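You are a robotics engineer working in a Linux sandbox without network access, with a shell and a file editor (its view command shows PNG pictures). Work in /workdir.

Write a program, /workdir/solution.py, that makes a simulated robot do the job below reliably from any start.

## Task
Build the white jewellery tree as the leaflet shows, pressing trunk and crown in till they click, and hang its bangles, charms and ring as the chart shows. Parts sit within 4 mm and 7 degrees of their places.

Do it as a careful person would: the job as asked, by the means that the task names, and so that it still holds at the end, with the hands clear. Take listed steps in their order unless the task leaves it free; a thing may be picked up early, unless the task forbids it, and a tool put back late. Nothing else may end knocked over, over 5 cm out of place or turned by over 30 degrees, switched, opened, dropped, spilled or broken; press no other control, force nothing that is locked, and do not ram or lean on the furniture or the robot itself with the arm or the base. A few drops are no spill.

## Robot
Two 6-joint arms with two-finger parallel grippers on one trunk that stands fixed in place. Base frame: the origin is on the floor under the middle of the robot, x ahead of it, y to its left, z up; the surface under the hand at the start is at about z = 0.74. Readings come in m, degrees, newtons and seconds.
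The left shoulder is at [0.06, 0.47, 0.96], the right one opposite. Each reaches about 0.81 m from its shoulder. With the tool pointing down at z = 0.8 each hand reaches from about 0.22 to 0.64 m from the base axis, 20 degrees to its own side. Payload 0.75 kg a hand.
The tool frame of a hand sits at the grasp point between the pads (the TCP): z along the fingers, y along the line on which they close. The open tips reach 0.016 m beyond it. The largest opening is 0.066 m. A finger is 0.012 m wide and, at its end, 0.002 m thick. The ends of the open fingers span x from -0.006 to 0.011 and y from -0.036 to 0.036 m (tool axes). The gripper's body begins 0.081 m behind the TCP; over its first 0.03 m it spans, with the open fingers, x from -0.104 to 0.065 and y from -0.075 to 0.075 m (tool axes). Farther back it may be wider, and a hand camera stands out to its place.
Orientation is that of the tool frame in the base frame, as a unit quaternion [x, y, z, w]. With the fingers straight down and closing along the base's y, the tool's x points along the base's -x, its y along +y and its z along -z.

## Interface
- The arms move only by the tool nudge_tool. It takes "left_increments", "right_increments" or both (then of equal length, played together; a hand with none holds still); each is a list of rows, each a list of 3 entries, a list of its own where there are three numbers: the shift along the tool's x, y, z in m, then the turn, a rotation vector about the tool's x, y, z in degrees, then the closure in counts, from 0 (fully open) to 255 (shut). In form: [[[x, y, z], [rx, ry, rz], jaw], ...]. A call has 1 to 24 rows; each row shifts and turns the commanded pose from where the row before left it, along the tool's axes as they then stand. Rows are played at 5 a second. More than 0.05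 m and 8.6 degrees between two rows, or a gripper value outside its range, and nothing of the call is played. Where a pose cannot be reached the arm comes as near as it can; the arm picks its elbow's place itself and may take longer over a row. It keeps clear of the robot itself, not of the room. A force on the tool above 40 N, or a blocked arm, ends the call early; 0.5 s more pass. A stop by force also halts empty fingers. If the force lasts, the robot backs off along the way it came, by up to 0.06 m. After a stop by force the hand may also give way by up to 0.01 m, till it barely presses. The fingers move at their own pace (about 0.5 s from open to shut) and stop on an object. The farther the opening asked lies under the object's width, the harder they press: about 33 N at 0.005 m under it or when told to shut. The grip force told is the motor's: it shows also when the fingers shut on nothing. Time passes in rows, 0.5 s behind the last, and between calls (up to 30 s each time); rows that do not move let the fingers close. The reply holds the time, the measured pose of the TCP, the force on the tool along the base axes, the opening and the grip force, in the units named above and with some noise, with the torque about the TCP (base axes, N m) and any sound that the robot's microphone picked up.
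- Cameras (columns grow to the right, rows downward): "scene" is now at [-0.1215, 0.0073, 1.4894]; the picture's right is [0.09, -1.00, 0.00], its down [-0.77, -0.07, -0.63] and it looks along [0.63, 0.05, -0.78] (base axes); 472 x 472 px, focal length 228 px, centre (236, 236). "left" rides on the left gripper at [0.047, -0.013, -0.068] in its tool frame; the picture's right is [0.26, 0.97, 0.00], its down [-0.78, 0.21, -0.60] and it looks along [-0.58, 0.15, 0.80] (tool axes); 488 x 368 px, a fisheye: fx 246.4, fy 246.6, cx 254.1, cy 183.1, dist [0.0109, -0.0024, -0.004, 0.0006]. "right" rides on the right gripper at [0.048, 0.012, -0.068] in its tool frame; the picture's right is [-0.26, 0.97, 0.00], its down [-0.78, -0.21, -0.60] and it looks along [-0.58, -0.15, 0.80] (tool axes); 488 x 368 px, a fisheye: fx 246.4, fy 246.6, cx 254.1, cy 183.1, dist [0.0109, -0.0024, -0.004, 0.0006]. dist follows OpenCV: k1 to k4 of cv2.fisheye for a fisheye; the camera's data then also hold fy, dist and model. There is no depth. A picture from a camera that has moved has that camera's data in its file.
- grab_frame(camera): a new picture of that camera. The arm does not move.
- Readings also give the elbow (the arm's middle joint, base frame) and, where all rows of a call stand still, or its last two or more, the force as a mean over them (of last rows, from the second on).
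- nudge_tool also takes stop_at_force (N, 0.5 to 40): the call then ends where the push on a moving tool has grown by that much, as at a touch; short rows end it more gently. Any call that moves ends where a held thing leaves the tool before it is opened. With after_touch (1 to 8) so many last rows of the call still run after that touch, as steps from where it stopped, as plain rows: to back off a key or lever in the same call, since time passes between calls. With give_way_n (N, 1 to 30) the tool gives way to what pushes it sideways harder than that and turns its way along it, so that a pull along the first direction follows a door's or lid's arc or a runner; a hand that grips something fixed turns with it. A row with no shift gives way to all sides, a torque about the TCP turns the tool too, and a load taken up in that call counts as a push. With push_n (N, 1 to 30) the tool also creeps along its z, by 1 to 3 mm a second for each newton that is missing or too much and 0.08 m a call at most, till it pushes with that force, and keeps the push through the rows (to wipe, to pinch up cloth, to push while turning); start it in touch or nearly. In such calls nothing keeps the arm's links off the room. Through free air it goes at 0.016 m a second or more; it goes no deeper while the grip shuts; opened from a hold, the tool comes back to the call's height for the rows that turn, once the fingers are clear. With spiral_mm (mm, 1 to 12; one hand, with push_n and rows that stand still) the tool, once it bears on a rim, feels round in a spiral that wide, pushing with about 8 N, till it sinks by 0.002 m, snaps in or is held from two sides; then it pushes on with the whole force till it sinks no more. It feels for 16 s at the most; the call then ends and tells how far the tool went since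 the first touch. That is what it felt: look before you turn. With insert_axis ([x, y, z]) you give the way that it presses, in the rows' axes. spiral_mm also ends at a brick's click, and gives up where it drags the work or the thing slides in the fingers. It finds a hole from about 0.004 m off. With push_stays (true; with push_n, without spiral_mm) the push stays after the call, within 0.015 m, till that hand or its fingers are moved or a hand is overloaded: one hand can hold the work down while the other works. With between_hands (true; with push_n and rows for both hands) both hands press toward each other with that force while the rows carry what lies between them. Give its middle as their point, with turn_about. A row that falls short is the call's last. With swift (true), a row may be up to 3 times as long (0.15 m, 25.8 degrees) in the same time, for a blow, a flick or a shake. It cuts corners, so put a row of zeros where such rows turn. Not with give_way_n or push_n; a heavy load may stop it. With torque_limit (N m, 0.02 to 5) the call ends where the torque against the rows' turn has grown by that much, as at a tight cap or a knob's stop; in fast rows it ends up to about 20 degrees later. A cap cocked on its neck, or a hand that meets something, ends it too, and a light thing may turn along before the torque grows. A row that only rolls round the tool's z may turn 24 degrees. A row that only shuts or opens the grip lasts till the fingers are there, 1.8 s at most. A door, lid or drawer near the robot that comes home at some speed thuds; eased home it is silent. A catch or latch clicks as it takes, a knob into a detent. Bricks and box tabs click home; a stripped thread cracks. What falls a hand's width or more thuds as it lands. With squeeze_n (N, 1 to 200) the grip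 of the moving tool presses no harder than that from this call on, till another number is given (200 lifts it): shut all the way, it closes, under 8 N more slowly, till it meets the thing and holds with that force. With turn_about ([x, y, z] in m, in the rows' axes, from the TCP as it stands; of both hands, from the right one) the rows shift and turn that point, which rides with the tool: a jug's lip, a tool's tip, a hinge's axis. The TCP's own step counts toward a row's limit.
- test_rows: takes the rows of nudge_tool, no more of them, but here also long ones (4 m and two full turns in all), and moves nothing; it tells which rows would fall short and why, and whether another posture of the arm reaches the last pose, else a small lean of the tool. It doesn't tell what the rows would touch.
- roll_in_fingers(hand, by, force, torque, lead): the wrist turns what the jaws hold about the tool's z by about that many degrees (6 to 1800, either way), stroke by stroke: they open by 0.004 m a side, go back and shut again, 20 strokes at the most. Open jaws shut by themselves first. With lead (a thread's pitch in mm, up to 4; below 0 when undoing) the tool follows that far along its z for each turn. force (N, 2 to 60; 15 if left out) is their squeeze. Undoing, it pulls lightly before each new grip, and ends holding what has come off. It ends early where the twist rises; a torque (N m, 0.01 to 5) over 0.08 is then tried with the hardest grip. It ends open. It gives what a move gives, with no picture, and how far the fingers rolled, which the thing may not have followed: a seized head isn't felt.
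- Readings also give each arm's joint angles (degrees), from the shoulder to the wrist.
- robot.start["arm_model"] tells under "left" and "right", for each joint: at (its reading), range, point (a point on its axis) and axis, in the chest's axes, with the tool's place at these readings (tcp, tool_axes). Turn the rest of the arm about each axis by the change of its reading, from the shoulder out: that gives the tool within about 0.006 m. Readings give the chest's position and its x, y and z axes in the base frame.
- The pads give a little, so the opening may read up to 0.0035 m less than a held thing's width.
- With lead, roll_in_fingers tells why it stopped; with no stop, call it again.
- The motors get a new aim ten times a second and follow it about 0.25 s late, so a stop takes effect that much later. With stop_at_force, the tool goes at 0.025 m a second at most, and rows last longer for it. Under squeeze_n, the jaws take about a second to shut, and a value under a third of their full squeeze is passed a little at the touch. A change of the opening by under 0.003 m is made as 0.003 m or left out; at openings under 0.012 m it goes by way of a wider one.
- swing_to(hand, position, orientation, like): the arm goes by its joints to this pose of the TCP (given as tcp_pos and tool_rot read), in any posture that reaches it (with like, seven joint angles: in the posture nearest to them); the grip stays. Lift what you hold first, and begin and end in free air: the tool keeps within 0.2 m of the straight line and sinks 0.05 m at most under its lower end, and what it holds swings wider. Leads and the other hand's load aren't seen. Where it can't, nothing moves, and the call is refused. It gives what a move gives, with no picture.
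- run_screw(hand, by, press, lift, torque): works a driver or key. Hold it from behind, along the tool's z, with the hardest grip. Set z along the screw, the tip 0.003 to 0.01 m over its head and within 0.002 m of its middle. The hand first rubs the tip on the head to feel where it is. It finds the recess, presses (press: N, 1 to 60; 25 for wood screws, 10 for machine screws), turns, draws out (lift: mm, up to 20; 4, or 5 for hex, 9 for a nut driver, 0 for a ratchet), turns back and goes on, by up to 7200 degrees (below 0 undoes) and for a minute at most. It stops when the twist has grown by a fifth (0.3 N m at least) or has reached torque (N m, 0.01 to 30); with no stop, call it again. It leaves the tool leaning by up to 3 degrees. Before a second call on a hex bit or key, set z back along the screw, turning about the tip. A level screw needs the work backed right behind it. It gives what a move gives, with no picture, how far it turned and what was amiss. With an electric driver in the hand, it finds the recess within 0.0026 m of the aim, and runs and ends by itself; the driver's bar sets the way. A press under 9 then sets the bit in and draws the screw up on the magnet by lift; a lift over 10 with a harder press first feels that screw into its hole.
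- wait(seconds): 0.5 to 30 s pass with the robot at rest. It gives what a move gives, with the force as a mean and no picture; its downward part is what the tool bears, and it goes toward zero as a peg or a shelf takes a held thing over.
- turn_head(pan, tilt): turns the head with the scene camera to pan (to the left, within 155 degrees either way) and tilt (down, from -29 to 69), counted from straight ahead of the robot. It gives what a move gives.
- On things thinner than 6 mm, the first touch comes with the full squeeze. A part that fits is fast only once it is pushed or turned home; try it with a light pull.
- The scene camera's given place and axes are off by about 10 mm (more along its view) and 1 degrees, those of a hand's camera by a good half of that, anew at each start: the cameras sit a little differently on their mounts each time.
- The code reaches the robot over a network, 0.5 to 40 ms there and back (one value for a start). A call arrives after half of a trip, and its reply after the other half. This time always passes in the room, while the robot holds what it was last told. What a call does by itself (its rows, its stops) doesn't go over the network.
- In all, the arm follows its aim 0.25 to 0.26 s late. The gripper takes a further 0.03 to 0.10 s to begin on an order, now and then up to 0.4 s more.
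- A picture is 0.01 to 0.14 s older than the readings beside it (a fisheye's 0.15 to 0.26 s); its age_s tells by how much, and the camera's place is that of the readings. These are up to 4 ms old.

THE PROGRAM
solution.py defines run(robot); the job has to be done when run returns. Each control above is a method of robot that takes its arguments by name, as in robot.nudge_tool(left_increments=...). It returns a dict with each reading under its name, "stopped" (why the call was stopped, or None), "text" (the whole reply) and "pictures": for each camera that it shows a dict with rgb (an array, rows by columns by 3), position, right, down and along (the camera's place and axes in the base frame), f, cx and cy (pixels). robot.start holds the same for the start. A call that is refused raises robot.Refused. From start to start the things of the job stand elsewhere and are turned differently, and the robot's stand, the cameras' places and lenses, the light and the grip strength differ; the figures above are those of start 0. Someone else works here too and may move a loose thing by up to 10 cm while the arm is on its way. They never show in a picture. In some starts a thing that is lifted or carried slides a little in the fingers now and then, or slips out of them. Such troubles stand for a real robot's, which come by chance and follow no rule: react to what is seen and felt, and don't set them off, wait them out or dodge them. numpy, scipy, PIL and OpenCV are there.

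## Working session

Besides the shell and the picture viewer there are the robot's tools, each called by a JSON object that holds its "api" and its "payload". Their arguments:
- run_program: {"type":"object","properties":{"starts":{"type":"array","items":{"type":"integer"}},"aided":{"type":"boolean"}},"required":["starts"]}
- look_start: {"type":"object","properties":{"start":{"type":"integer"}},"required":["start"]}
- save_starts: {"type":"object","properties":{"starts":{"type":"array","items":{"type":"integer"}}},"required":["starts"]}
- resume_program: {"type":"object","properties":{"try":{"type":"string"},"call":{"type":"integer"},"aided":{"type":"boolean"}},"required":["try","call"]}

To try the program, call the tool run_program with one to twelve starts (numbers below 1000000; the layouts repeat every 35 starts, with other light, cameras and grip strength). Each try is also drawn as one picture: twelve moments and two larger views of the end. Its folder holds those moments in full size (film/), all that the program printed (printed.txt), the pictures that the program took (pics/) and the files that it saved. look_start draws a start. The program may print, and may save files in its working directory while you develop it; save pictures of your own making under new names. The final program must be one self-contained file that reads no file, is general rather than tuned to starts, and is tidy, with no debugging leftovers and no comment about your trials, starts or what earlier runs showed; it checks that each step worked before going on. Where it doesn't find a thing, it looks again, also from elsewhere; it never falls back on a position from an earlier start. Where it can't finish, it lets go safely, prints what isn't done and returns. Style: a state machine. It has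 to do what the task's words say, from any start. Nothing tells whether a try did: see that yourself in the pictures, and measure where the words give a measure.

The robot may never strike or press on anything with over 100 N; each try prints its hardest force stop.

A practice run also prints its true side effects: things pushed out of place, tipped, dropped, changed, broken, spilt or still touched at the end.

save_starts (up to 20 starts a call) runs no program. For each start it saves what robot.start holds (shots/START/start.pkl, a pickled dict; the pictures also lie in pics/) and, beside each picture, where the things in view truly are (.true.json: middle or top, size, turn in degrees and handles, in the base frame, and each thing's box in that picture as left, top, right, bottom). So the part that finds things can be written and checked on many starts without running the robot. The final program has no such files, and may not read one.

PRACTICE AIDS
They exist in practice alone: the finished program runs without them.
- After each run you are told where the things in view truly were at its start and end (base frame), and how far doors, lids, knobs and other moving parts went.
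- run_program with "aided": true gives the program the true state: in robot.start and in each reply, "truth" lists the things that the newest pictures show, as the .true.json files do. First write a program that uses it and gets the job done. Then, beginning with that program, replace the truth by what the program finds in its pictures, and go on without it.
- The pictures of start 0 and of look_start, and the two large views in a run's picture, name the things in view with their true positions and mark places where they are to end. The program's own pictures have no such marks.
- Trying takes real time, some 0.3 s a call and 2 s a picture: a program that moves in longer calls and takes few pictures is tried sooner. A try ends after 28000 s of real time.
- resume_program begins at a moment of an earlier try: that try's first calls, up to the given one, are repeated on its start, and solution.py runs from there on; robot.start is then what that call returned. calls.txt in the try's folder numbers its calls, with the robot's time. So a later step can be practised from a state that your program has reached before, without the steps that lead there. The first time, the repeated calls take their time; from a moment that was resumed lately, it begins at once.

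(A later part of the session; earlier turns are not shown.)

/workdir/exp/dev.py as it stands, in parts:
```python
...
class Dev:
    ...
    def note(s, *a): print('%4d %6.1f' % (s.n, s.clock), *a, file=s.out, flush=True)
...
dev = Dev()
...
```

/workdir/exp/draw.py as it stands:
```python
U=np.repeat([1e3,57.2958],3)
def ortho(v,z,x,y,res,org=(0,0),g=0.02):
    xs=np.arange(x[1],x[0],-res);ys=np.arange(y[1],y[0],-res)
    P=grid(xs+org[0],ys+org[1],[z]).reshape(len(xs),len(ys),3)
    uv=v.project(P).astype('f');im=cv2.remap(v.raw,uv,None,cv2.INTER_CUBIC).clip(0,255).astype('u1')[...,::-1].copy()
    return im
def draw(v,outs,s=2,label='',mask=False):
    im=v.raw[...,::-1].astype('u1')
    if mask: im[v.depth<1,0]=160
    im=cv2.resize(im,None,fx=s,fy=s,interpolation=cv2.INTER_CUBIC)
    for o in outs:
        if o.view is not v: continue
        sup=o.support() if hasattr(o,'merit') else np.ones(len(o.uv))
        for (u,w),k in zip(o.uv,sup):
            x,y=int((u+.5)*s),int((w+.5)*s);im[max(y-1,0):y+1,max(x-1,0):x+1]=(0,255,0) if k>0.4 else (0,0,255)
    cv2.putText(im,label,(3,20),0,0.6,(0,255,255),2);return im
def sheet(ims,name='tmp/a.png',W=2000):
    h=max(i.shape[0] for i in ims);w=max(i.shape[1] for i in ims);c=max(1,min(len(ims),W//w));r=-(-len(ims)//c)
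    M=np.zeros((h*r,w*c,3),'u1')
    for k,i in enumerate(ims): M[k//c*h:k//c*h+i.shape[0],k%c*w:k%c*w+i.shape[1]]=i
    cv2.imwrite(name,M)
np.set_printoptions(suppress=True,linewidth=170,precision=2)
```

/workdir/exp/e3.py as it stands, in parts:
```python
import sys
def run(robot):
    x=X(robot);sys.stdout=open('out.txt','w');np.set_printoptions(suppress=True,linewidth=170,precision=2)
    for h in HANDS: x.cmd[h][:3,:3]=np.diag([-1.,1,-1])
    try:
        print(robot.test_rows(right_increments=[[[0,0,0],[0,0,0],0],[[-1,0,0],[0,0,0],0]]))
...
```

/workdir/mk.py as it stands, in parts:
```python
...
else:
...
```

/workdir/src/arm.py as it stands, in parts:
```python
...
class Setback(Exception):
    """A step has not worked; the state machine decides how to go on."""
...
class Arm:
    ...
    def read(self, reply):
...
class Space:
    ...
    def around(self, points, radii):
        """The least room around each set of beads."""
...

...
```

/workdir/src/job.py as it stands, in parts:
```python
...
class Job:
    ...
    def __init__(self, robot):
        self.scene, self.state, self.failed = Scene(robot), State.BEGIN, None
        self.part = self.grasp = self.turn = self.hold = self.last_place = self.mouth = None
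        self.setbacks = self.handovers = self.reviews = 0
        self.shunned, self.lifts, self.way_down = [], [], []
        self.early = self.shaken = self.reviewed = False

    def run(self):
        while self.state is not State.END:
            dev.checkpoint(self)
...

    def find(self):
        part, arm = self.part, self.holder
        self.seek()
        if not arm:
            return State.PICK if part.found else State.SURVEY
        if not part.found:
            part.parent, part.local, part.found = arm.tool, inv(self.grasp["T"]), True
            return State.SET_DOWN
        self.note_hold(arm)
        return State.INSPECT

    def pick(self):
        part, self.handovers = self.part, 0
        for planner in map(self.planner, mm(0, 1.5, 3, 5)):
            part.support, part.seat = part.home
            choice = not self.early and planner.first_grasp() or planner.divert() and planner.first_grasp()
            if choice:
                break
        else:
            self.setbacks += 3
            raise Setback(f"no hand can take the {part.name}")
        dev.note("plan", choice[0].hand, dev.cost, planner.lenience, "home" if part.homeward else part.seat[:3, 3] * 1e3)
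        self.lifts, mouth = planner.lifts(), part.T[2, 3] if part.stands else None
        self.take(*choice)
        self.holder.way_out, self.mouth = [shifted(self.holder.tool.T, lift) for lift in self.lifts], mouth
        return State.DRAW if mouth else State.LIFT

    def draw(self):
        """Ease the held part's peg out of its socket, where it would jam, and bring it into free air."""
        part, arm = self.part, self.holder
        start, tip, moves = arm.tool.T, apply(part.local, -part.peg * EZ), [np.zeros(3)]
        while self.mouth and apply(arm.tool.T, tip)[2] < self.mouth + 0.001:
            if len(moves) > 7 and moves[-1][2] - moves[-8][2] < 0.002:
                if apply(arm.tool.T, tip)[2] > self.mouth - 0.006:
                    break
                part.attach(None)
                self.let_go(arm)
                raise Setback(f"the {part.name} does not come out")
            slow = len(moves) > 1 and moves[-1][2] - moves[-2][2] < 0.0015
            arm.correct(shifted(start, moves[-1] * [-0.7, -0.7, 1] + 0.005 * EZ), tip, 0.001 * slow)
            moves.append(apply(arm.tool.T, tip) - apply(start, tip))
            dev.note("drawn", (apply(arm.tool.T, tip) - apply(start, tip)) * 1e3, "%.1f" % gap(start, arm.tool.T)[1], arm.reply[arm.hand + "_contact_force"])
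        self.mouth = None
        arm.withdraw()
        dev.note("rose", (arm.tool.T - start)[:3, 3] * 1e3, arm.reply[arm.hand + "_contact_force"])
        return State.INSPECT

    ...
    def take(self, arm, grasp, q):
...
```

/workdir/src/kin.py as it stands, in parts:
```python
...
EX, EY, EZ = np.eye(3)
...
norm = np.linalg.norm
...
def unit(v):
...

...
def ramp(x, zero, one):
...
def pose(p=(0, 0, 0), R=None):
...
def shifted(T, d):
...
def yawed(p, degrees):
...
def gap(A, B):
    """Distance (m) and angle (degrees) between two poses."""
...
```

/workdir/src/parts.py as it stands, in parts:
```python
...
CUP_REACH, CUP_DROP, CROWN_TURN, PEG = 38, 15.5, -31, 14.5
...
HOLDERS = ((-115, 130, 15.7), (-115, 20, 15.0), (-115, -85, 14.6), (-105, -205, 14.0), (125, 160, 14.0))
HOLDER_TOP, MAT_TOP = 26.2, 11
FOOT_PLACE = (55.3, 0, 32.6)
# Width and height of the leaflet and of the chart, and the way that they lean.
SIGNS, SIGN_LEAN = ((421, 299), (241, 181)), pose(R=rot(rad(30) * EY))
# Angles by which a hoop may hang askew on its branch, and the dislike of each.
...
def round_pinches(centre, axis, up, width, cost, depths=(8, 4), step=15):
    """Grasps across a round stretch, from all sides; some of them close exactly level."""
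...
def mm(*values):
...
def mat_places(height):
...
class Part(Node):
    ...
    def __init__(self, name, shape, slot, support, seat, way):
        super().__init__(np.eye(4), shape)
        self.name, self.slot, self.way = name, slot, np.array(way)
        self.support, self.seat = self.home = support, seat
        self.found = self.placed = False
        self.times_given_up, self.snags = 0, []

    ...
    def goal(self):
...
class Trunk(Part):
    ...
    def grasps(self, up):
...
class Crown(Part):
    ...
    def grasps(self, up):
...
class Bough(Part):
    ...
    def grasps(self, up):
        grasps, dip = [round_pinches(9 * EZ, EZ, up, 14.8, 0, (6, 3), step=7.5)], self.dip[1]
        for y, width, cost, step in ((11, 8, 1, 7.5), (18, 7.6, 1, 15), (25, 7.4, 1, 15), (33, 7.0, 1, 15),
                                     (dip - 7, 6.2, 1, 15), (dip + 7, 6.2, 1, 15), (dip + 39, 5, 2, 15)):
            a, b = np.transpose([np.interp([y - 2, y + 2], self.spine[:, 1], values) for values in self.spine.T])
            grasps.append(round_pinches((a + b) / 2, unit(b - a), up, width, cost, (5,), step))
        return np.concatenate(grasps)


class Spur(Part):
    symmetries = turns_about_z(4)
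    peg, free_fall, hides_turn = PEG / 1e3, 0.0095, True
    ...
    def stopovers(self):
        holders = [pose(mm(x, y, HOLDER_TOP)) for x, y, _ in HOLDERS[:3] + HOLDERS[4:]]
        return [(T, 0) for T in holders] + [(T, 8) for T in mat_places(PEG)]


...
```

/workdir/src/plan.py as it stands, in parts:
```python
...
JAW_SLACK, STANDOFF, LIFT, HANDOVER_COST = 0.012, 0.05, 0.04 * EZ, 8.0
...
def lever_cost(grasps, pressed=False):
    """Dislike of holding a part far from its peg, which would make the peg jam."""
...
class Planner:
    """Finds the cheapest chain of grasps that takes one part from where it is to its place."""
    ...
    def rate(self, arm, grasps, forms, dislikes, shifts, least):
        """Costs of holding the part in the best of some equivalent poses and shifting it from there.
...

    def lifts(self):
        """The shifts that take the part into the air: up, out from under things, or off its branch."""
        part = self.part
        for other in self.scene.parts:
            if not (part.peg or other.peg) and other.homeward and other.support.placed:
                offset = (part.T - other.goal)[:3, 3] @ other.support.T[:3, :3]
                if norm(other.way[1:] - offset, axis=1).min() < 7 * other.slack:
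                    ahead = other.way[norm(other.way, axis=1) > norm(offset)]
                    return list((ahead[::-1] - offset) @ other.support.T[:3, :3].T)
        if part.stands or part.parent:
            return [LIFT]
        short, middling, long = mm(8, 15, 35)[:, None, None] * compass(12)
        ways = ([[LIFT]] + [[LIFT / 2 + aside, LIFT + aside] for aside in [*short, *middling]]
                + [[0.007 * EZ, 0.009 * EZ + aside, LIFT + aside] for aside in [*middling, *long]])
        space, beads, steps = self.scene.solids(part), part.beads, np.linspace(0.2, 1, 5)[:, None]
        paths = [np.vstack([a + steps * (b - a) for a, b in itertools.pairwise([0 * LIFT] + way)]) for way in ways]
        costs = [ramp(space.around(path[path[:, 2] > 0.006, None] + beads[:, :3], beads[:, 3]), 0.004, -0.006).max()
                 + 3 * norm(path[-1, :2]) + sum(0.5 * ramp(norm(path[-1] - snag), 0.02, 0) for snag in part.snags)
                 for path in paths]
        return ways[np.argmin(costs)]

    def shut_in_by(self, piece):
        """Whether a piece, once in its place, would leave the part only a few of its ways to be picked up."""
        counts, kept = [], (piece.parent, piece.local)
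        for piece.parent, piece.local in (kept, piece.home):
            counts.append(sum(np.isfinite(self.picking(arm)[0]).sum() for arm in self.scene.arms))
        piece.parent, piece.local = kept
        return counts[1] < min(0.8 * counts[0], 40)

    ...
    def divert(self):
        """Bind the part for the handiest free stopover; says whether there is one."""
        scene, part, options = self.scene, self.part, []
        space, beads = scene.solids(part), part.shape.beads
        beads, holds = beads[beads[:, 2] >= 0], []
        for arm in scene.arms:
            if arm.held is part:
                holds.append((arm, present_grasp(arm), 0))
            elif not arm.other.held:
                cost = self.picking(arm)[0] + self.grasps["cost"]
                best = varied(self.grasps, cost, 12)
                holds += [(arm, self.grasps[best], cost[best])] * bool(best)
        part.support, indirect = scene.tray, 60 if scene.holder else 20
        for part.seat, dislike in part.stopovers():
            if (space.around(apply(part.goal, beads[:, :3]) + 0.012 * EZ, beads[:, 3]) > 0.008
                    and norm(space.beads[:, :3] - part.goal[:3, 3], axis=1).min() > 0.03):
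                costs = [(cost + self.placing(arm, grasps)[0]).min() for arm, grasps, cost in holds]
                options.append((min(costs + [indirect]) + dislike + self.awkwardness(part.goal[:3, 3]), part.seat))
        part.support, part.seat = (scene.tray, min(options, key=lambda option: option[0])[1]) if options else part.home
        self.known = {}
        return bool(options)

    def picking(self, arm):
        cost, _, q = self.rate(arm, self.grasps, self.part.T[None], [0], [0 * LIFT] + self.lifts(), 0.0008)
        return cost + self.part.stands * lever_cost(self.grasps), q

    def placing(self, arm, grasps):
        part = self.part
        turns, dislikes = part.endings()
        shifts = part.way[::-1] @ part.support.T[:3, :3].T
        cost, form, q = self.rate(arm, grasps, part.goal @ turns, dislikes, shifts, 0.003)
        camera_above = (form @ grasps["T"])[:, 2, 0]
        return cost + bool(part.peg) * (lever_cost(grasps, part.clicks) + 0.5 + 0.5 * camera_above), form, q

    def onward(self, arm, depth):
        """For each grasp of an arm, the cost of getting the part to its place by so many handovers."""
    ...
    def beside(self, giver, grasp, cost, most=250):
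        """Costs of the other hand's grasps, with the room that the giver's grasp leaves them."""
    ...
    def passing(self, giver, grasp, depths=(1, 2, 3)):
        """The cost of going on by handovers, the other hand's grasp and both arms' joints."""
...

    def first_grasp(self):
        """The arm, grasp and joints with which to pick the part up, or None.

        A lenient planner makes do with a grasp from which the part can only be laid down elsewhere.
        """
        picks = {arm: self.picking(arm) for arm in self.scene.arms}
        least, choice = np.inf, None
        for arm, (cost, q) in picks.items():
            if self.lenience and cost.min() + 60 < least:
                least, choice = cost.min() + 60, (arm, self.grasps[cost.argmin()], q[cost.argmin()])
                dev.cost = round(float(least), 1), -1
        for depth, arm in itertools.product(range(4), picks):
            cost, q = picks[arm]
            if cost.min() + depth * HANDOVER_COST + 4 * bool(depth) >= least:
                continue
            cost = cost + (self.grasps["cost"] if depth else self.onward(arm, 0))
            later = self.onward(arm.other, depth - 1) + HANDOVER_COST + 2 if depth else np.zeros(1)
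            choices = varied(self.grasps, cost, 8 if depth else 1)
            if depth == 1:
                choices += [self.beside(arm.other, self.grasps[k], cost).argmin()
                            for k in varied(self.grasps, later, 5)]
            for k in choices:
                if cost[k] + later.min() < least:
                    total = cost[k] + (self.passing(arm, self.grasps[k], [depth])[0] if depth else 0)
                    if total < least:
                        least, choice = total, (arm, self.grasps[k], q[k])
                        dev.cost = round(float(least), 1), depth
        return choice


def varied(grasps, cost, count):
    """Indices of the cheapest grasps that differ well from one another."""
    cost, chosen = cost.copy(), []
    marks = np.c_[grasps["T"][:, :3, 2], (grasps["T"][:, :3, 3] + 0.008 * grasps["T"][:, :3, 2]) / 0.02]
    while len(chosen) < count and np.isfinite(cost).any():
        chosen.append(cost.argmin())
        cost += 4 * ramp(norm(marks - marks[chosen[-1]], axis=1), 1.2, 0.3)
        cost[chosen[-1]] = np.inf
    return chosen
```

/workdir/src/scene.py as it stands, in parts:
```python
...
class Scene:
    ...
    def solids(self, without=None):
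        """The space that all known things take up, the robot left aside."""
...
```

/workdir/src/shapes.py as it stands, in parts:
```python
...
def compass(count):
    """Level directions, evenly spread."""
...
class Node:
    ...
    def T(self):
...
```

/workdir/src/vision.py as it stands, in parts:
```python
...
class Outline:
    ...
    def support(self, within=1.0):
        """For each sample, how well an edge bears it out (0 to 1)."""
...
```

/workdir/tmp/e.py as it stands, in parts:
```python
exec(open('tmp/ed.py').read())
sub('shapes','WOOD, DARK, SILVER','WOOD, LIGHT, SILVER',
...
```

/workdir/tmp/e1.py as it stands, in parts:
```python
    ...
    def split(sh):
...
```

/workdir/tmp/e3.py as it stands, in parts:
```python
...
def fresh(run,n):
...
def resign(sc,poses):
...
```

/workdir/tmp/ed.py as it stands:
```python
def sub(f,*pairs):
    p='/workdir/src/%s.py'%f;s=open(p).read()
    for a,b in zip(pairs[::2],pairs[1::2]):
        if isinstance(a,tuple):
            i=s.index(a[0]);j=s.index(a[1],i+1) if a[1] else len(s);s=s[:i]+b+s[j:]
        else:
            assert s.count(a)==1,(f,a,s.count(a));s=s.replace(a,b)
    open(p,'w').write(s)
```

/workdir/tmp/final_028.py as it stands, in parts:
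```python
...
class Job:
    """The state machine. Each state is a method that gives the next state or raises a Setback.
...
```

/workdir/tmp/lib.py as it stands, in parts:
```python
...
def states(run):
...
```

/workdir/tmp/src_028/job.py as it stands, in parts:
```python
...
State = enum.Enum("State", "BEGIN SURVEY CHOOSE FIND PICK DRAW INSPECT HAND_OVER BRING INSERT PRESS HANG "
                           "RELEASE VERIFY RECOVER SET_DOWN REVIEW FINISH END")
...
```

```bash
cd /workdir && cp -r src tmp/src_030a && cat > tmp/p1.py <<'EOF'
exec(open('tmp/ed.py').read())
sub('plan',
('    def lifts(self):','    def shut_in_by'),
'''    def ways_up(self):
        """Lists of shifts that take the part into the air, and the dislike of each.

        They lead straight up, out from under things, or off a branch.
        """
        part = self.part
        for other in self.scene.parts:
            if not (part.peg or other.peg) and other.homeward and other.support.placed:
                offset = (part.T - other.goal)[:3, 3] @ other.support.T[:3, :3]
                if norm(other.way[1:] - offset, axis=1).min() < 7 * other.slack:
                    ahead = other.way[norm(other.way, axis=1) > norm(offset)]
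                    return [(list((ahead[::-1] - offset) @ other.support.T[:3, :3].T), 0)]
        if part.stands or part.parent:
            return [([LIFT], 0)]
        short, middling, long = mm(8, 15, 35)[:, None, None] * compass(12)
        ways = ([[LIFT]] + [[LIFT / 2 + aside, LIFT + aside] for aside in [*short, *middling]]
                + [[0.007 * EZ, 0.009 * EZ + aside, LIFT + aside] for aside in [*middling, *long]])
        space, beads, steps = self.scene.solids(part), part.beads, np.linspace(0.2, 1, 5)[:, None]
        paths = [np.vstack([a + steps * (b - a) for a, b in itertools.pairwise([0 * LIFT] + way)]) for way in ways]
        costs = np.array([
            10 * ramp(space.around(path[path[:, 2] > 0.006, None] + beads[:, :3], beads[:, 3]), 0.004, -0.006).max()
            + 30 * norm(path[-1, :2]) + sum(5 * ramp(norm(path[-1] - snag), 0.02, 0) for snag in part.snags)
            for path in paths])
        costs -= costs.min()
        likeliest = {0, *np.argsort(costs)[:4]} if costs[0] else {0}
        return [(ways[k], costs[k]) for k in likeliest if costs[k] < 1.5 + 1000 * self.lenience]

    def choices(self):
        """How many ways there are to pick the part up."""
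        return sum(np.isfinite(self.picking(arm)[0]).sum() for arm in self.scene.arms)

    def obstacle(self):
        """A loose neighbour that keeps the hands from the part and can be moved aside, or None."""
        scene, best, most = self.scene, None, 3 * self.choices() + 8
        for other in scene.parts:
            if (other is not self.part and other.found and not (other.placed or other.moved_aside)
                    and norm(other.middle - self.part.middle) < 0.2):
                other.found = False
                count, other.found = Planner(scene, self.part).choices(), True
                if count > most and Planner(scene, other).plan(aside=True):
                    best, most = other, count
        return best

''',
'''            counts.append(sum(np.isfinite(self.picking(arm)[0]).sum() for arm in self.scene.arms))
''','''            counts.append(self.choices())
''',
'''                    and norm(space.beads[:, :3] - part.goal[:3, 3], axis=1).min() > 0.03):''',
'''                    and norm(space.beads[:, :3] - part.goal[:3, 3], axis=1).min() > 0.03
                    and gap(part.T, part.goal)[0] > 0.01):''',
('    def picking(self, arm):','    def placing'),
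'''    def picking(self, arm):
        """For each grasp of an arm, the cost of picking the part up, and the joints and the way up for that."""
        ways, each = self.ways_up(), np.arange(len(self.grasps))
        costs, _, q = map(np.array, zip(*(
            self.rate(arm, self.grasps, self.part.T[None], [dislike], [0 * LIFT] + way, 0.0008)
            for way, dislike in ways)))
        best = costs.argmin(0)
        return costs.min(0) + self.part.stands * lever_cost(self.grasps), q[best, each], [ways[k][0] for k in best]

''',
('    def first_grasp(self):','def varied'),
'''    def first_grasp(self):
        """The arm, grasp, joints and way up with which to pick the part up, or None.

        A lenient planner makes do with a grasp from which the part can only be laid down elsewhere.
        """
        picks = {arm: self.picking(arm) for arm in self.scene.arms}
        least, choice = np.inf, None
        for arm, (cost, q, ways) in picks.items():
            k = cost.argmin()
            if self.lenience and cost[k] + 60 < least:
                least, choice = cost[k] + 60, (arm, self.grasps[k], q[k], ways[k])
                dev.cost = round(float(least), 1), -1
        for depth, arm in itertools.product(range(4), picks):
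            cost, q, ways = picks[arm]
            if cost.min() + depth * HANDOVER_COST + 4 * bool(depth) >= least:
                continue
            cost = cost + (self.grasps["cost"] if depth else self.onward(arm, 0))
            later = self.onward(arm.other, depth - 1) + HANDOVER_COST + 2 if depth else np.zeros(1)
            choices = varied(self.grasps, cost, 8 if depth else 1)
            if depth == 1:
                choices += [self.beside(arm.other, self.grasps[k], cost).argmin()
                            for k in varied(self.grasps, later, 5)]
            for k in choices:
                if cost[k] + later.min() < least:
                    total = cost[k] + (self.passing(arm, self.grasps[k], [depth])[0] if depth else 0)
                    if total < least:
                        least, choice = total, (arm, self.grasps[k], q[k], ways[k])
                        dev.cost = round(float(least), 1), depth
        return choice

    def plan(self, aside):
        """The first grasp on the way home, else on the way to a stopover; `aside` asks for a stopover."""
        self.part.support, self.part.seat = self.part.home
        return not aside and self.first_grasp() or self.divert() and self.first_grasp()


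''')
sub('parts',
'self.found = self.placed = False','self.found = self.placed = self.moved_aside = False',
'''            grasps.append(round_pinches((a + b) / 2, unit(b - a), up, width, cost, (5,), step))
        return np.concatenate(grasps)
''','''            grasps.append(round_pinches((a + b) / 2, unit(b - a), up, width, cost, (5,), step))
        return np.concatenate(grasps)

    def stopovers(self):
        return super().stopovers() + [(yawed(place, turn), 3) for place in WIDE_HOLDERS for turn in (90, -90)]
''',
'''        holders = [pose(mm(x, y, HOLDER_TOP)) for x, y, _ in HOLDERS[:3] + HOLDERS[4:]]
        return [(T, 0) for T in holders] + [(T, 8) for T in mat_places(PEG)]
''','''        return [(pose(place), 0) for place in WIDE_HOLDERS] + [(T, 8) for T in mat_places(PEG)]
''',
'''HOLDER_TOP, MAT_TOP = 26.2, 11
''','''HOLDER_TOP, MAT_TOP = 26.2, 11
# The mouths (m) of the holders that are wide enough for the square pegs.
WIDE_HOLDERS = np.array([(x, y, HOLDER_TOP) for x, y, _ in HOLDERS[:3] + HOLDERS[4:]]) / 1e3
''')
sub('job',
('''        self.reviewed = False
        return State.PICK if self.part.found''','    def find(self):'),
'''        self.reviewed = False
        return State.PICK if self.part.found and self.part.parent is scene.tray else State.FIND

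''',
('    def pick(self):','    def draw(self):'),
'''    def pick(self):
        """Grip the part, or turn to a neighbour that is in the way of that."""
        part, self.handovers = self.part, 0
        for planner in map(self.planner, mm(0, 1.5, 3, 5)):
            choice = planner.plan(aside=self.early)
            if choice:
                break
            obstacle = not (self.early or planner.lenience) and planner.obstacle()
            if obstacle:
                self.part, self.shunned, self.early, obstacle.moved_aside = obstacle, [], True, True
                return State.FIND
        else:
            self.setbacks += 3
            raise Setback(f"no hand can take the {part.name}")
        dev.note("plan", choice[0].hand, dev.cost, planner.lenience, "home" if part.homeward else part.seat[:3, 3] * 1e3, choice[3][-1] * 1e3)
        (arm, grasp, q, self.lifts), mouth = choice, part.T[2, 3] if part.stands else None
        self.take(arm, grasp, q)
        arm.way_out, self.mouth = [shifted(arm.tool.T, lift) for lift in self.lifts], mouth
        return State.DRAW if mouth else State.LIFT

''')
EOF
python3 tmp/p1.py && export OMP_NUM_THREADS=1 OPENBLAS_NUM_THREADS=1 && cat > tmp/e6.py <<'EOF'
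exec(open('tmp/e3.py').read().split("if __name__")[0])
for run,n in (('029_start147',69),('029_start112',70)):
    job=fresh(run,n);sc=job.scene;part=job.part;resign(sc,[(278,-329,17),(206.8,320.5,0)])
    for L in (0,1.5,3,5):
        t=time.time();pl=job.planner(L/1e3);ch=pl.plan(False);print(L,[((w[-1]*1e3).round(),round(d,1)) for w,d in pl.ways_up()],ch and (dev.cost,ch[1]['centre']*1e3,ch[3][-1]*1e3),'%.1fs'%(time.time()-t))
    t=time.time();ob=job.planner(0).obstacle();print('obstacle',ob and ob.name,'%.1fs'%(time.time()-t))
    if ob:
        ch=Planner(sc,ob).plan(True);print(ch[0].hand,dev.cost,ch[1]['centre']*1e3,ob.seat[:3,3]*1e3,ob.seat[:3,1])
        ob.parent,ob.local=sc.tray,ob.seat
        pl=job.planner(0);ch=pl.plan(False);print([((w[-1]*1e3).round(),round(d,1)) for w,d in pl.ways_up()],ch and (dev.cost,ch[1]['centre']*1e3,ch[3][-1]*1e3))
        for p in sc.parts[1:4]:
            pl=Planner(sc,p);ch=pl.plan(False);print(p.name,pl.choices(),ch and dev.cost)
EOF
time python3 tmp/e6.py
```

```text
0 [(array([ 7.,  4., 40.]), np.float64(0.9)), (array([ 4.,  7., 40.]), np.float64(0.1)), (array([ 4., -7., 40.]), np.float64(0.0)), (array([ 7., -4., 40.]), np.float64(0.9))] False 3.9s
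1.5 [(array([ 7.,  4., 40.]), np.float64(0.9)), (array([ 4.,  7., 40.]), np.float64(0.1)), (array([ 4., -7., 40.]), np.float64(0.0)), (array([ 7., -4., 40.]), np.float64(0.9))] False 3.8s
3 [(array([ 0.,  0., 40.]), np.float64(3.5)), (array([ 7.,  4., 40.]), np.float64(0.9)), (array([ 4.,  7., 40.]), np.float64(0.1)), (array([ 4., -7., 40.]), np.float64(0.0)), (array([ 7., -4., 40.]), np.float64(0.9))] ((17.4, 1), array([ 15.46, -34.71,  66.3 ]), array([ 0.,  0., 40.])) 3.8s
5 [(array([ 0.,  0., 40.]), np.float64(3.5)), (array([ 7.,  4., 40.]), np.float64(0.9)), (array([ 4.,  7., 40.]), np.float64(0.1)), (array([ 4., -7., 40.]), np.float64(0.0)), (array([ 7., -4., 40.]), np.float64(0.9))] ((16.7, 1), array([ 15.46, -34.71,  66.3 ]), array([ 0.,  0., 40.])) 4.0s
obstacle short left bough 17.0s
left (5.4, 0) [ 0.   18.   27.19] [-115.   130.    26.2] [-1.  0.  0.]
[(array([ 0.,  0., 40.]), np.float64(0.3)), (array([ 4., -7., 40.]), np.float64(0.0)), (array([ 4.,  7., 40.]), np.float64(0.0)), (array([ 0.,  8., 40.]), np.float64(0.5))] ((14.7, 1), array([ 15.46, -34.71,  66.3 ]), array([ 4.  , -6.93, 40.  ]))
medium trunk 183 False
short trunk 1168 (2.1, 0)
crown 275 (1.8, 0)
0 [(array([ 7.,  4., 40.]), np.float64(1.0)), (array([ 4.,  7., 40.]), np.float64(0.1)), (array([ 4., -7., 40.]), np.float64(0.0)), (array([ 7., -4., 40.]), np.float64(1.0))] False 3.6s
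1.5 [(array([ 7.,  4., 40.]), np.float64(1.0)), (array([ 4.,  7., 40.]), np.float64(0.1)), (array([ 4., -7., 40.]), np.float64(0.0)), (array([ 7., -4., 40.]), np.float64(1.0))] False 3.5s
3 [(array([ 0.,  0., 40.]), np.float64(3.5)), (array([ 7.,  4., 40.]), np.float64(1.0)), (array([ 4.,  7., 40.]), np.float64(0.1)), (array([ 4., -7., 40.]), np.float64(0.0)), (array([ 7., -4., 40.]), np.float64(1.0))] ((17.8, 1), array([ 15.46, -34.71,  66.3 ]), array([ 0.,  0., 40.])) 3.6s
5 [(array([ 0.,  0., 40.]), np.float64(3.5)), (array([ 7.,  4., 40.]), np.float64(1.0)), (array([ 4.,  7., 40.]), np.float64(0.1)), (array([ 4., -7., 40.]), np.float64(0.0)), (array([ 7., -4., 40.]), np.float64(1.0))] ((16.7, 1), array([ 15.46, -34.71,  66.3 ]), array([ 4.  , -6.93, 40.  ])) 3.6s
obstacle short left bough 15.7s
left (5.5, 0) [ 0.   18.   27.19] [-115.   130.    26.2] [-1.  0.  0.]
[(array([ 0.,  0., 40.]), np.float64(0.3)), (array([ 4., -7., 40.]), np.float64(0.0)), (array([ 4.,  7., 40.]), np.float64(0.0)), (array([ 0.,  8., 40.]), np.float64(0.5))] ((14.9, 1), array([ 15.46, -34.71,  66.3 ]), array([ 4.  , -6.93, 40.  ]))
medium trunk 185 False
short trunk 1123 (2.3, 0)
crown 266 (1.9, 0)
real	2m16.809s
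user	2m4.666s
sys	0m10.818s
```

```bash
cd /workdir && grep -n "def obstacle\|def plan\|def ways_up\|def choices\|lifts()" src/*.py; awk 'length>120 && !/^ *dev\./{print FILENAME": "FNR}' src/*.py; cat tmp/smoke.py; python3 -m pyflakes --version 2>/dev/null; ./mk.py "stop=sum(p.times_given_up for p in job.scene.parts)>4 or dev.clock>4200 or (state=='CHOOSE' and job.scene.parts[9].placed)"
```

```text
src/job.py:386:    def planner(self, lenience):
src/plan.py:94:    def ways_up(self):
src/plan.py:121:    def choices(self):
src/plan.py:125:    def obstacle(self):
src/plan.py:311:    def plan(self, aside):
exec(open('tmp/lib.py').read())
dev.show=lambda *a:0;dev.out=open('tmp/h.txt','w')
run=sys.argv[1];seen={};d=glob.glob('runs/%s*'%run)[0];last={}
for l in open(d+'/out.txt'):
    w=l.split()
    if '=====' in w: last[int(w[0])]=w[3]
for n,s in last.items(): seen.setdefault(s,[]).append(n)
for s,ns in seen.items():
    for n in sorted({ns[0],ns[len(ns)//2],ns[-1]}):
        job=dev.replay(run,n);t=time.time()
        try: r=getattr(job,job.state.name.lower())()
        except (Setback,Replay.End) as e: r=str(e)[:40]
        except Exception: r=traceback.format_exc()[-200:]
        print(s,n,r,'%.1f'%(time.time()-t),end=' | ')
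    print()
3127 lines
```

{"api": "run_program", "payload": {"starts": [182,217]}}

```text
start 182: the program ran to its end; ended at 1311 s after 900 calls; force stops 0; side effects: none; picture: runs/030_start182/film.png
truly, at the start (base frame, m): long bough middle [0.391, 0.281, 0.789], turned 90.0 degrees; purple resin bangle middle [0.625, -0.215, 0.783], turned 0.0 degrees; long bough middle [0.438, 0.281, 0.789], turned 90.0 degrees; teal resin bangle middle [0.625, -0.267, 0.783], turned 0.0 degrees; medium bough middle [0.485, 0.272, 0.789], turned 90.0 degrees; red resin bangle middle [0.625, -0.319, 0.783], turned 0.0 degrees; medium bough middle [0.532, 0.272, 0.789], turned 90.0 degrees; yellow resin bangle middle [0.533, -0.215, 0.783], turned 0.0 degrees; short bough middle [0.578, 0.263, 0.79], turned 90.0 degrees; blue resin bangle middle [0.533, -0.267, 0.783], turned 0.0 degrees; short bough middle [0.625, 0.263, 0.79], turned 90.0 degrees; orange resin bangle middle [0.533, -0.319, 0.783], turned 0.0 degrees; heart hoop charm middle [0.443, -0.3, 0.781], turned 0.0 degrees; ring spur middle [0.45, -0.07, 0.781], turned -6.0 degrees; green resin ring middle [0.322, -0.077, 0.745], turned -14.0 degrees; long trunk piece middle [0.658, 0.23, 0.768], turned 155.0 degrees
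truly, at the end (base frame, m): long bough middle [0.601, -0.095, 0.87], turned -66.0 degrees; purple resin bangle middle [0.625, -0.215, 0.784], turned 0.0 degrees; long bough middle [0.518, 0.094, 0.87], turned 114.0 degrees; teal resin bangle middle [0.625, -0.267, 0.784], turned 0.0 degrees; medium bough middle [0.519, -0.086, 0.945], turned -115.0 degrees; red resin bangle middle [0.625, -0.319, 0.784], turned 0.0 degrees; medium bough middle [0.6, 0.085, 0.945], turned 65.0 degrees; yellow resin bangle middle [0.533, -0.215, 0.784], turned 0.0 degrees; short bough middle [0.594, -0.078, 1.006], turned -66.0 degrees; blue resin bangle middle [0.533, -0.267, 0.784], turned 0.0 degrees; short bough middle [0.525, 0.077, 1.006], turned 114.0 degrees; orange resin bangle middle [0.533, -0.319, 0.784], turned 0.0 degrees; heart hoop charm middle [0.442, -0.3, 0.781], turned 0.0 degrees; square hoop charm middle [0.443, -0.345, 0.781], turned 0.0 degrees; ring spur middle [0.45, -0.07, 0.781], turned -6.0 degrees; long trunk piece middle [0.559, -0.001, 0.81], turned 90.0 degrees

start 217: the program ran to its end; ended at 1383 s after 953 calls; force stops 0; side effects: none; picture: runs/030_start217/film.png
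truly, at the start (base frame, m): long bough middle [0.391, 0.281, 0.789], turned 90.0 degrees; purple resin bangle middle [0.625, -0.215, 0.783], turned 0.0 degrees; long bough middle [0.438, 0.281, 0.789], turned 90.0 degrees; teal resin bangle middle [0.625, -0.267, 0.783], turned 0.0 degrees; medium bough middle [0.485, 0.272, 0.789], turned 90.0 degrees; red resin bangle middle [0.625, -0.319, 0.783], turned 0.0 degrees; medium bough middle [0.532, 0.272, 0.789], turned 90.0 degrees; yellow resin bangle middle [0.533, -0.215, 0.783], turned 0.0 degrees; short bough middle [0.578, 0.263, 0.79], turned 90.0 degrees; blue resin bangle middle [0.533, -0.267, 0.783], turned 0.0 degrees; short bough middle [0.625, 0.263, 0.79], turned 90.0 degrees; orange resin bangle middle [0.533, -0.319, 0.783], turned 0.0 degrees; heart hoop charm middle [0.443, -0.3, 0.781], turned 0.0 degrees; square hoop charm middle [0.443, -0.345, 0.781], turned 0.0 degrees; ring spur middle [0.45, -0.07, 0.781], turned -6.0 degrees; green resin ring middle [0.322, -0.077, 0.745], turned -14.0 degrees
truly, at the end (base frame, m): long bough middle [0.601, -0.095, 0.87], turned -66.0 degrees; purple resin bangle middle [0.625, -0.215, 0.784], turned 0.0 degrees; long bough middle [0.519, 0.095, 0.87], turned 114.0 degrees; teal resin bangle middle [0.625, -0.267, 0.784], turned 0.0 degrees; medium bough middle [0.518, -0.085, 0.945], turned -116.0 degrees; red resin bangle middle [0.625, -0.319, 0.784], turned 0.0 degrees; medium bough middle [0.602, 0.084, 0.945], turned 64.0 degrees; yellow resin bangle middle [0.533, -0.215, 0.784], turned 0.0 degrees; short bough middle [0.593, -0.078, 1.006], turned -67.0 degrees; blue resin bangle middle [0.533, -0.267, 0.784], turned 0.0 degrees; short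 bough middle [0.527, 0.078, 1.006], turned 113.0 degrees; orange resin bangle middle [0.533, -0.319, 0.784], turned 0.0 degrees; heart hoop charm middle [0.443, -0.3, 0.781], turned 0.0 degrees; square hoop charm middle [0.443, -0.345, 0.781], turned 0.0 degrees; ring spur middle [0.45, -0.07, 0.781], turned -6.0 degrees; green resin ring middle [0.322, -0.077, 0.745], turned -14.0 degrees
draw: stopped in row 4 (left hand): the held thing left the tool; the commanded pose is now the measured one
inspect: the right arm has fallen short
```

```bash
cd /workdir; for s in 182 217; do echo == $s; grep -E "=====|plan |grip |SETBACK|rose|VERIFY|BUG" runs/030_start$s/out.txt | grep -v -E "===== (CHOOSE|VERIFY|RELEASE|INSPECT|BRING|PRESS)" | sed 's/ wall.*//' | cut -c1-150 | head -34; done; grep -n -B12 -A14 SETBACK runs/030_start217/out.txt | cut -c1-170
```

```text
== 182
   0    0.0 ===== BEGIN 
  19   24.4 ===== SURVEY 
  66  125.7 ===== FIND long trunk
  72  155.0 ===== PICK long trunk
  72  155.0 ===== FIND short left bough
  81  188.3 ===== PICK short left bough
  81  188.3 plan left (5.4, 0) 0.0 [-115.   130.    26.2] [ 0.  0. 40.]
  87  201.5 grip left 0.0075 0.0076 33.3 [-0.33 17.92 28.65]
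  87  201.5 ===== DRAW short left bough
  93  208.8 rose [-0.91  0.53 37.97] [8.4, -3.9, -0.5]
 100  230.6 ===== INSERT short left bough
 136  264.0 VERIFY short left bough True False [1.68 0.42 3.99] [  0.56   2.28   3.44 -15.87   0.54   0.09]
 136  264.0 ===== FIND long trunk
 144  283.9 ===== PICK long trunk
 144  283.9 plan left (15.2, 1) 0.0 home [ 4.   -6.93 40.  ]
 156  303.8 grip left 0.0151 0.0162 32.5 [-17.95  34.79  66.3 ]
 156  303.8 ===== LIFT long trunk
 159  307.7 rose [ 6.54 -6.44 42.72] [-12.7, 2.6, -1.6]
 166  321.4 ===== HAND_OVER long trunk
 175  336.1 grip right 0.0203 0.022 32.9 [-0.06  1.3  80.05]
 190  370.6 ===== INSERT long trunk
 215  386.6 VERIFY long trunk True True [ 0.23 -0.19 -0.11] [ 0.25 -0.22 -0.12  0.12  0.11  0.26]
 215  386.6 ===== FIND medium trunk
 229  421.6 ===== PICK medium trunk
 229  421.6 plan left (3.2, 0) 0.0 home [ 4.    6.93 40.  ]
 238  440.8 grip left 0.0187 0.02054 33.7 [ 1.99 -0.85 67.55]
 238  440.8 ===== LIFT medium trunk
 241  444.8 rose [ 5.73  6.66 41.31] [-3.9, 4.0, -1.8]
 252  473.1 ===== INSERT medium trunk
 284  492.5 VERIFY medium trunk True True [ 0.24 -0.38 -0.68] [ 0.34 -0.46 -0.68  0.31  0.37  0.9 ]
 284  492.5 ===== PICK short trunk
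 284  492.5 plan left (1.3, 0) 0.0 home [ 0.  0. 40.]
 291  505.8 grip left 0.0173 0.019 33.0 [ 1.08 -0.72 50.25]
 291  505.8 ===== DRAW short trunk
== 217
   0    0.0 ===== BEGIN 
  19   24.1 ===== SURVEY 
  63  115.1 ===== FIND long trunk
  71  156.6 ===== PICK long trunk
  71  156.6 ===== FIND short left bough
  77  186.7 ===== PICK short left bough
  77  186.7 plan left (5.4, 0) 0.0 [-115.   130.    26.2] [ 0.  0. 40.]
  83  199.9 grip left 0.008 0.0076 30.1 [-0.34 17.92 28.65]
  83  199.9 ===== DRAW short left bough
  89  206.0 rose [-1.63 -0.7  38.53] [13.0, -5.5, -0.1]
 100  228.3 ===== INSERT short left bough
 150  263.7 VERIFY short left bough True False [ 1.8  -1.38  3.36] [ -0.82   2.04   2.83 -15.34   2.2   -0.1 ]
 150  263.7 ===== FIND long trunk
 156  275.6 ===== PICK long trunk
 156  275.6 plan left (15.0, 1) 0.0 home [ 4.   -6.93 40.  ]
 163  288.8 grip left 0.0152 0.0162 30.3 [-17.96  34.77  66.3 ]
 163  288.8 ===== LIFT long trunk
 166  292.8 rose [ 2.03 -6.47 39.31] [15.1, -3.7, -0.9]
 170  303.4 ===== HAND_OVER long trunk
 182  325.9 grip right 0.0201 0.022 29.5 [ 0.15  1.29 80.05]
 200  367.2 ===== INSERT long trunk
 224  382.2 VERIFY long trunk True True [ 0.18 -0.39  0.12] [ 0.16 -0.41  0.12  0.1  -0.09  0.02]
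 224  382.2 ===== FIND medium trunk
 235  408.1 ===== PICK medium trunk
 235  408.1 plan left (3.3, 0) 0.0 home [ 4.    6.93 40.  ]
 249  432.8 grip left 0.0186 0.02054 30.4 [ 1.28 -0.2  65.55]
 249  432.8 ===== LIFT medium trunk
 252  437.0 rose [ 4.71  7.19 40.49] [-1.4, 1.5, -3.4]
 261  460.9 ===== INSERT medium trunk
 284  474.8 VERIFY medium trunk True True [ 0.04 -0.18  0.08] [ 0.05 -0.12  0.08 -0.23  0.07  0.17]
 284  474.8 ===== PICK short trunk
 284  474.8 plan left (1.3, 0) 0.0 home [ 0.  0. 40.]
 292  488.9 grip left 0.0175 0.019 29.4 [ 1.   -0.7  52.11]
 292  488.9 ===== DRAW short trunk
1238- 753 1050.2 travel left [ 30.86  57.53  45.1  -13.19  78.58  97.67] [ 0.13  0.09  0.09 -0.13  0.29  0.26] [-1.  1.  1.] [-0.15 -0.33  0.14] miss 2.2
1239- 754 1050.2 locate camera blur 0.5 share 0.84 w 185 True  [ 0.06  0.15 -0.25  0.04 -0.01 -0.01] [0.2  0.16 0.16 0.06 0.06 0.04] | 0.84/185 0.00/0 0.00/0 0.00/0 0.00/
1240- 754 1050.2 locate short right bough blur 2.3 share 0.57 w 91 True  [ 0.1  -0.25  0.24  0.01 -0.59  0.02] [0.23 0.51 0.59 0.41 0.44 0.22] |
1241- 755 1051.7 travel left [ 30.59  58.63  46.81 -13.72  75.32  98.27] [-0.01  0.33 -0.32  0.42  0.38 -0.36] [-1.  1.  1.] [-0.15 -0.33  0.14] miss 2.5
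1242- 756 1052.6 settle left [ 1.3   0.61  2.04  0.06 -0.36  0.1 ] step [ 0.   -0.18  0.  ] got [-0.11  0.    0.29] lead [-0.02 -2.79  0.18 -0.4  -0.11  0.22] [0. 1. 0.]
1243- 757 1053.5 settle left [ 1.07 -1.38  3.4  -0.07 -0.33 -0.09] step [ 0.12 -0.33  0.  ] got [ 0.13 -0.23 -0.04] lead [ 0.11 -3.2   0.21 -0.32 -0.32  0.12] [0. 0. 0.]
1244- 758 1055.0 grip left 0.0141 0.0148 30.1 [-0.39 -0.82 12.38]
1245- 758 1055.0 ===== DRAW short right bough wall 1432 cpu 153 mem 275
1246- 759 1055.9 settle left [0. 0. 5. 0. 0. 0.] step [ 0.  -0.5  0. ] got [ 0.   -0.02 -0.1 ] lead [-0.02 -3.19 -0.4   0.04  0.22 -0.14] [0. 1. 0.]
1247- 759 1055.9 drawn [-0.31  0.06  0.73] 0.1 [4.8, -1.5, -7.2]
1248- 760 1057.5 REPLY {'stopped': 'stopped in row 4 (left hand): the held thing left the tool; the commanded pose is now the measured one', 'stopped in row 4 (left hand)
1249- 761 1058.2 
1250: 761 1058.2 SETBACK DRAW stopped in row 4 (left hand): the held thing left the tool; the commanded pose is now the measured one
1251- 761 1058.2 ===== RECOVER short right bough wall 1438 cpu 153 mem 275
1252- 764 1062.7 travel left [ 30.64  55.52  44.88 -13.47  80.43  97.23] [-0.01 -0.   -0.26  0.26 -0.22  0.17] [ 0. -1. -1.] [ 0.   -2.94 -0.86] miss 2.3
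1253- 765 1063.6 ===== FIND short right bough wall 1442 cpu 153 mem 275
1254- 765 1063.6 vantage left 2.3
1255- 766 1066.8 stay left [ 3.94 56.48 42.78 37.55 97.37 97.06] [ 0.    0.7  -1.17 -0.26 -0.05  0.25] [-1.  1. -1.] [-0.15 -0.31 -0.81] miss 3.7
1256- 768 1068.8 locate camera blur 0.7 share 0.80 w 280 True  [-0.2   0.24  0.19  0.01  0.02  0.02] [0.34 0.34 0.18 0.08 0.06 0.05] | 0.80/275 0.94/4 0.00/0 0.00/0 0.00/
1257- 768 1068.8 vantage left 2.8
1258- 769 1072.0 stay left [25.73 36.8  58.5  -4.23 75.35 80.46] [-0.01 -0.09  0.31  0.15 -0.05  0.06] [ 1. -1.  1.] [ 0.15 -2.75  0.13] miss 1.4
1259- 770 1072.0 locate camera blur 0.7 share 0.92 w 191 True  [ 0.28 -0.25 -0.31 -0.07 -0.04 -0.05] [0.41 0.42 0.27 0.09 0.07 0.06] | 0.92/191 0.00/0 0.00/0 0.00/0 0.00/
1260- 770 1072.0 vantage left 2.4
1261- 771 1077.4 stay left [ 18.97  15.26 105.3  -18.06  31.8  -59.88] [ 0.16 -0.07 -0.   -0.03  0.19  0.28] [-1. -1.  1.] [-0.15 -2.27  0.13] miss 1.3
1262- 772 1077.4 locate camera blur 0.7 share 0.74 w 343 True  [ 0.11 -0.06  0.46 -0.07  0.09  0.04] [0.41 0.3  0.26 0.06 0.07 0.05] | 0.78/220 0.96/49 0.50/32 0.48/41 0.
1263- 772 1077.4 vantage left 1.9
1264- 774 1084.1 stay left [ 33.63  24.02  93.56  -3.29  41.86 117.5 ] [ 0.04  0.07 -0.2  -0.03  0.01 -0.29] [ 1.  1. -1.] [ 0.15 -0.21 -0.87] miss 1.2
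--
1309- 806 1149.7 settle left [0. 0. 5. 0. 0. 0.] step [-0.  -0.5  0. ] got [ 0.01 -0.03  0.07] lead [-0.19 -3.23 -0.21  0.15  0.21  0.2 ] [0. 1. 0.]
1310- 806 1149.7 drawn [-0.22  0.01 -0.03] 0.1 [17.6, -8.7, -6.5]
1311- 807 1151.8 settle left [ 0.38 -0.01  5.   -0.    0.    0.07] step [-0.02 -0.49  0.  ] got [-0.1  -0.86  0.26] lead [-0.11 -2.75 -0.47 -0.08  0.15  0.25] [0. 0. 0.]
1312- 807 1151.8 drawn [0.38 0.2  7.51] 0.3 [17.2, -8.3, -4.7]
1313- 808 1152.8 settle left [-0.64 -0.34  5.    0.15  0.11 -0.02] step [ 0.11 -0.51  0.  ] got [ 0.1  -0.55 -0.06] lead [ 0.13 -2.92 -0.41  0.02  0.1   0.1 ] [0. 0. 0.]
1314- 808 1152.8 drawn [ 0.33  0.13 13.14] 0.3 [4.8, -0.1, -4.7]
1315- 809 1153.7 settle left [-0.57 -0.22  5.    0.03  0.18 -0.05] step [ 0.02 -0.49  0.  ] got [ 0.03 -0.23 -0.34] lead [ 0.12 -3.21 -0.07  0.12 -0.23 -0.05] [0. 0. 0.]
1316- 809 1153.7 drawn [-0.47  0.21 17.2 ] 0.1 [-0.3, 0.3, -5.0]
1317- 810 1155.2 travel left [ 20.59  56.78  44.02  15.99  80.45 -75.59] [ 0.09  0.34 -0.62  0.04 -0.07 -0.01] [ 1. -1. -1.] [ 0.15 -2.95 -0.86] miss 2.3
1318- 811 1156.1 rose [ 2.92 -1.88 42.04] [-9.5, 3.7, -0.4]
1319- 811 1156.1 ===== INSPECT short right bough wall 1544 cpu 161 mem 275
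1320- 814 1166.5 
1321: 814 1166.5 SETBACK INSPECT the right arm has fallen short
1322- 814 1166.5 ===== RECOVER short right bough wall 1554 cpu 161 mem 275
1323- 815 1167.8 ===== FIND short right bough wall 1555 cpu 161 mem 275
1324- 815 1167.8 vantage right 16.9
1325- 818 1181.0 stay right [ 69.23  51.5   58.54 -89.09  26.62 -91.48] [-0.21 -0.27  0.4  -0.48 -0.2   0.8 ] [ 1.  1. -1.] [ 0.15 -0.37 -0.99] miss 2.4
1326- 819 1181.0 locate camera blur 0.7 share 0.85 w 199 True  [ 0.21 -0.36 -0.25 -0.07 -0.03 -0.02] [0.45 0.4  0.24 0.07 0.09 0.07] | 0.85/194 0.91/4 0.00/0 0.29/2 0.00/
1327- 819 1181.0 vantage right 12.2
1328- 820 1186.2 stay right [ 71.97  57.6   47.49 -75.32  42.03  36.21] [ 0.    0.16 -0.41  0.51 -0.02 -0.71] [ 1.  1. -1.] [ 0.15 -0.38 -0.98] miss 0.9
1329- 821 1186.2 locate camera blur 0.7 share 0.91 w 165 True  [-0.09 -0.14 -0.29 -0.01 -0.07  0.1 ] [0.51 0.35 0.36 0.06 0.09 0.06] | 0.93/135 0.00/0 0.00/0 0.87/7 0.93/
1330- 821 1186.2 vantage right 13.6
1331- 822 1191.0 stay right [ 66.87  60.25  45.28 -68.74  28.11 113.75] [ 0.1   0.23 -0.26  0.24  0.03 -0.04] [ 1. -1. -1.] [ 0.15 -3.25 -1.  ] miss 2.0
1332- 823 1191.0 locate camera blur 0.7 share 0.88 w 211 True  [-0.42 -0.31 -0.43 -0.06  0.02  0.04] [0.27 0.36 0.28 0.07 0.07 0.06] | 0.87/117 0.98/50 0.00/0 0.81/15 0.7
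1333- 823 1191.0 locate short right bough blur 3.1 share 0.75 w 102 True  [ 0.51 -2.18 -2.31  1.07  1.66  0.  ] [0.97 0.41 0.42 0.41 1.69 1.31] |
1334- 823 1191.0 ===== INSPECT short right bough wall 1582 cpu 162 mem 275
1335- 825 1199.8 stay right [ -6. -20.  95.   0.  80.   0.] [ 0.73 -0.18  0.54 -0.57 -0.17  0.91] [-1. -1.  1.] [-0.15 -1.45  0.12] miss 3.3
```

```bash
cd /workdir && for s in 182 217; do echo == $s; grep -E "=====|plan |grip |SETBACK|rose|VERIFY|BUG" runs/030_start$s/out.txt | sed 's/ wall.*//' | cut -c1-150 | tail -14; done; ./mk.py "stop=sum(p.times_given_up for p in job.scene.parts)>4 or dev.clock>4500"; rm -rf runs/029_start{103,125,98,99}/*.npy
```

```text
== 182
 842 1232.1 VERIFY short right bough True True [-0.17 -0.28  0.32] [ 0.41  0.65  0.31 -1.79  0.61  0.06]
 842 1232.1 ===== CHOOSE short right bough
 842 1232.1 ===== PICK short left bough
 842 1232.1 plan right (4.5, 0) 0.0 home [ 0.  0. 40.]
 855 1265.7 grip right 0.0081 0.008 33.1 [-1.26 10.83 22.33]
 855 1265.7 ===== LIFT short left bough
 857 1268.8 rose [-0.99  0.01 37.29] [-2.7, -2.3, -0.9]
 857 1268.8 ===== INSPECT short left bough
 863 1279.1 ===== BRING short left bough
 867 1293.4 ===== INSERT short left bough
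 893 1304.2 ===== RELEASE short left bough
 898 1310.7 ===== VERIFY short left bough
 900 1310.7 VERIFY short left bough True True [0.17 0.08 1.29] [ 0.26  0.52  1.28 -2.03  0.3   0.04]
 900 1310.7 ===== CHOOSE short left bough
== 217
 892 1306.3 VERIFY short right bough True True [-0.25  0.42 -0.  ] [-0.51 -0.   -0.02 -1.85 -2.34 -1.33]
 892 1306.3 ===== CHOOSE short right bough
 892 1306.3 ===== PICK short left bough
 892 1306.3 plan right (4.5, 0) 0.0 home [ 0.  0. 40.]
 900 1328.4 grip right 0.0084 0.008 30.0 [-1.28 10.86 22.3 ]
 900 1328.4 ===== LIFT short left bough
 902 1331.4 rose [-0.38 -0.75 35.46] [-1.2, 0.4, -2.2]
 902 1331.4 ===== INSPECT short left bough
 909 1345.5 ===== BRING short left bough
 913 1358.4 ===== INSERT short left bough
 946 1376.2 ===== RELEASE short left bough
 951 1382.8 ===== VERIFY short left bough
 953 1382.8 VERIFY short left bough True True [ 0.3  -0.26  0.52] [-0.25  0.29  0.5  -2.51 -1.69 -0.49]
 953 1382.8 ===== CHOOSE short left bough
3127 lines
```

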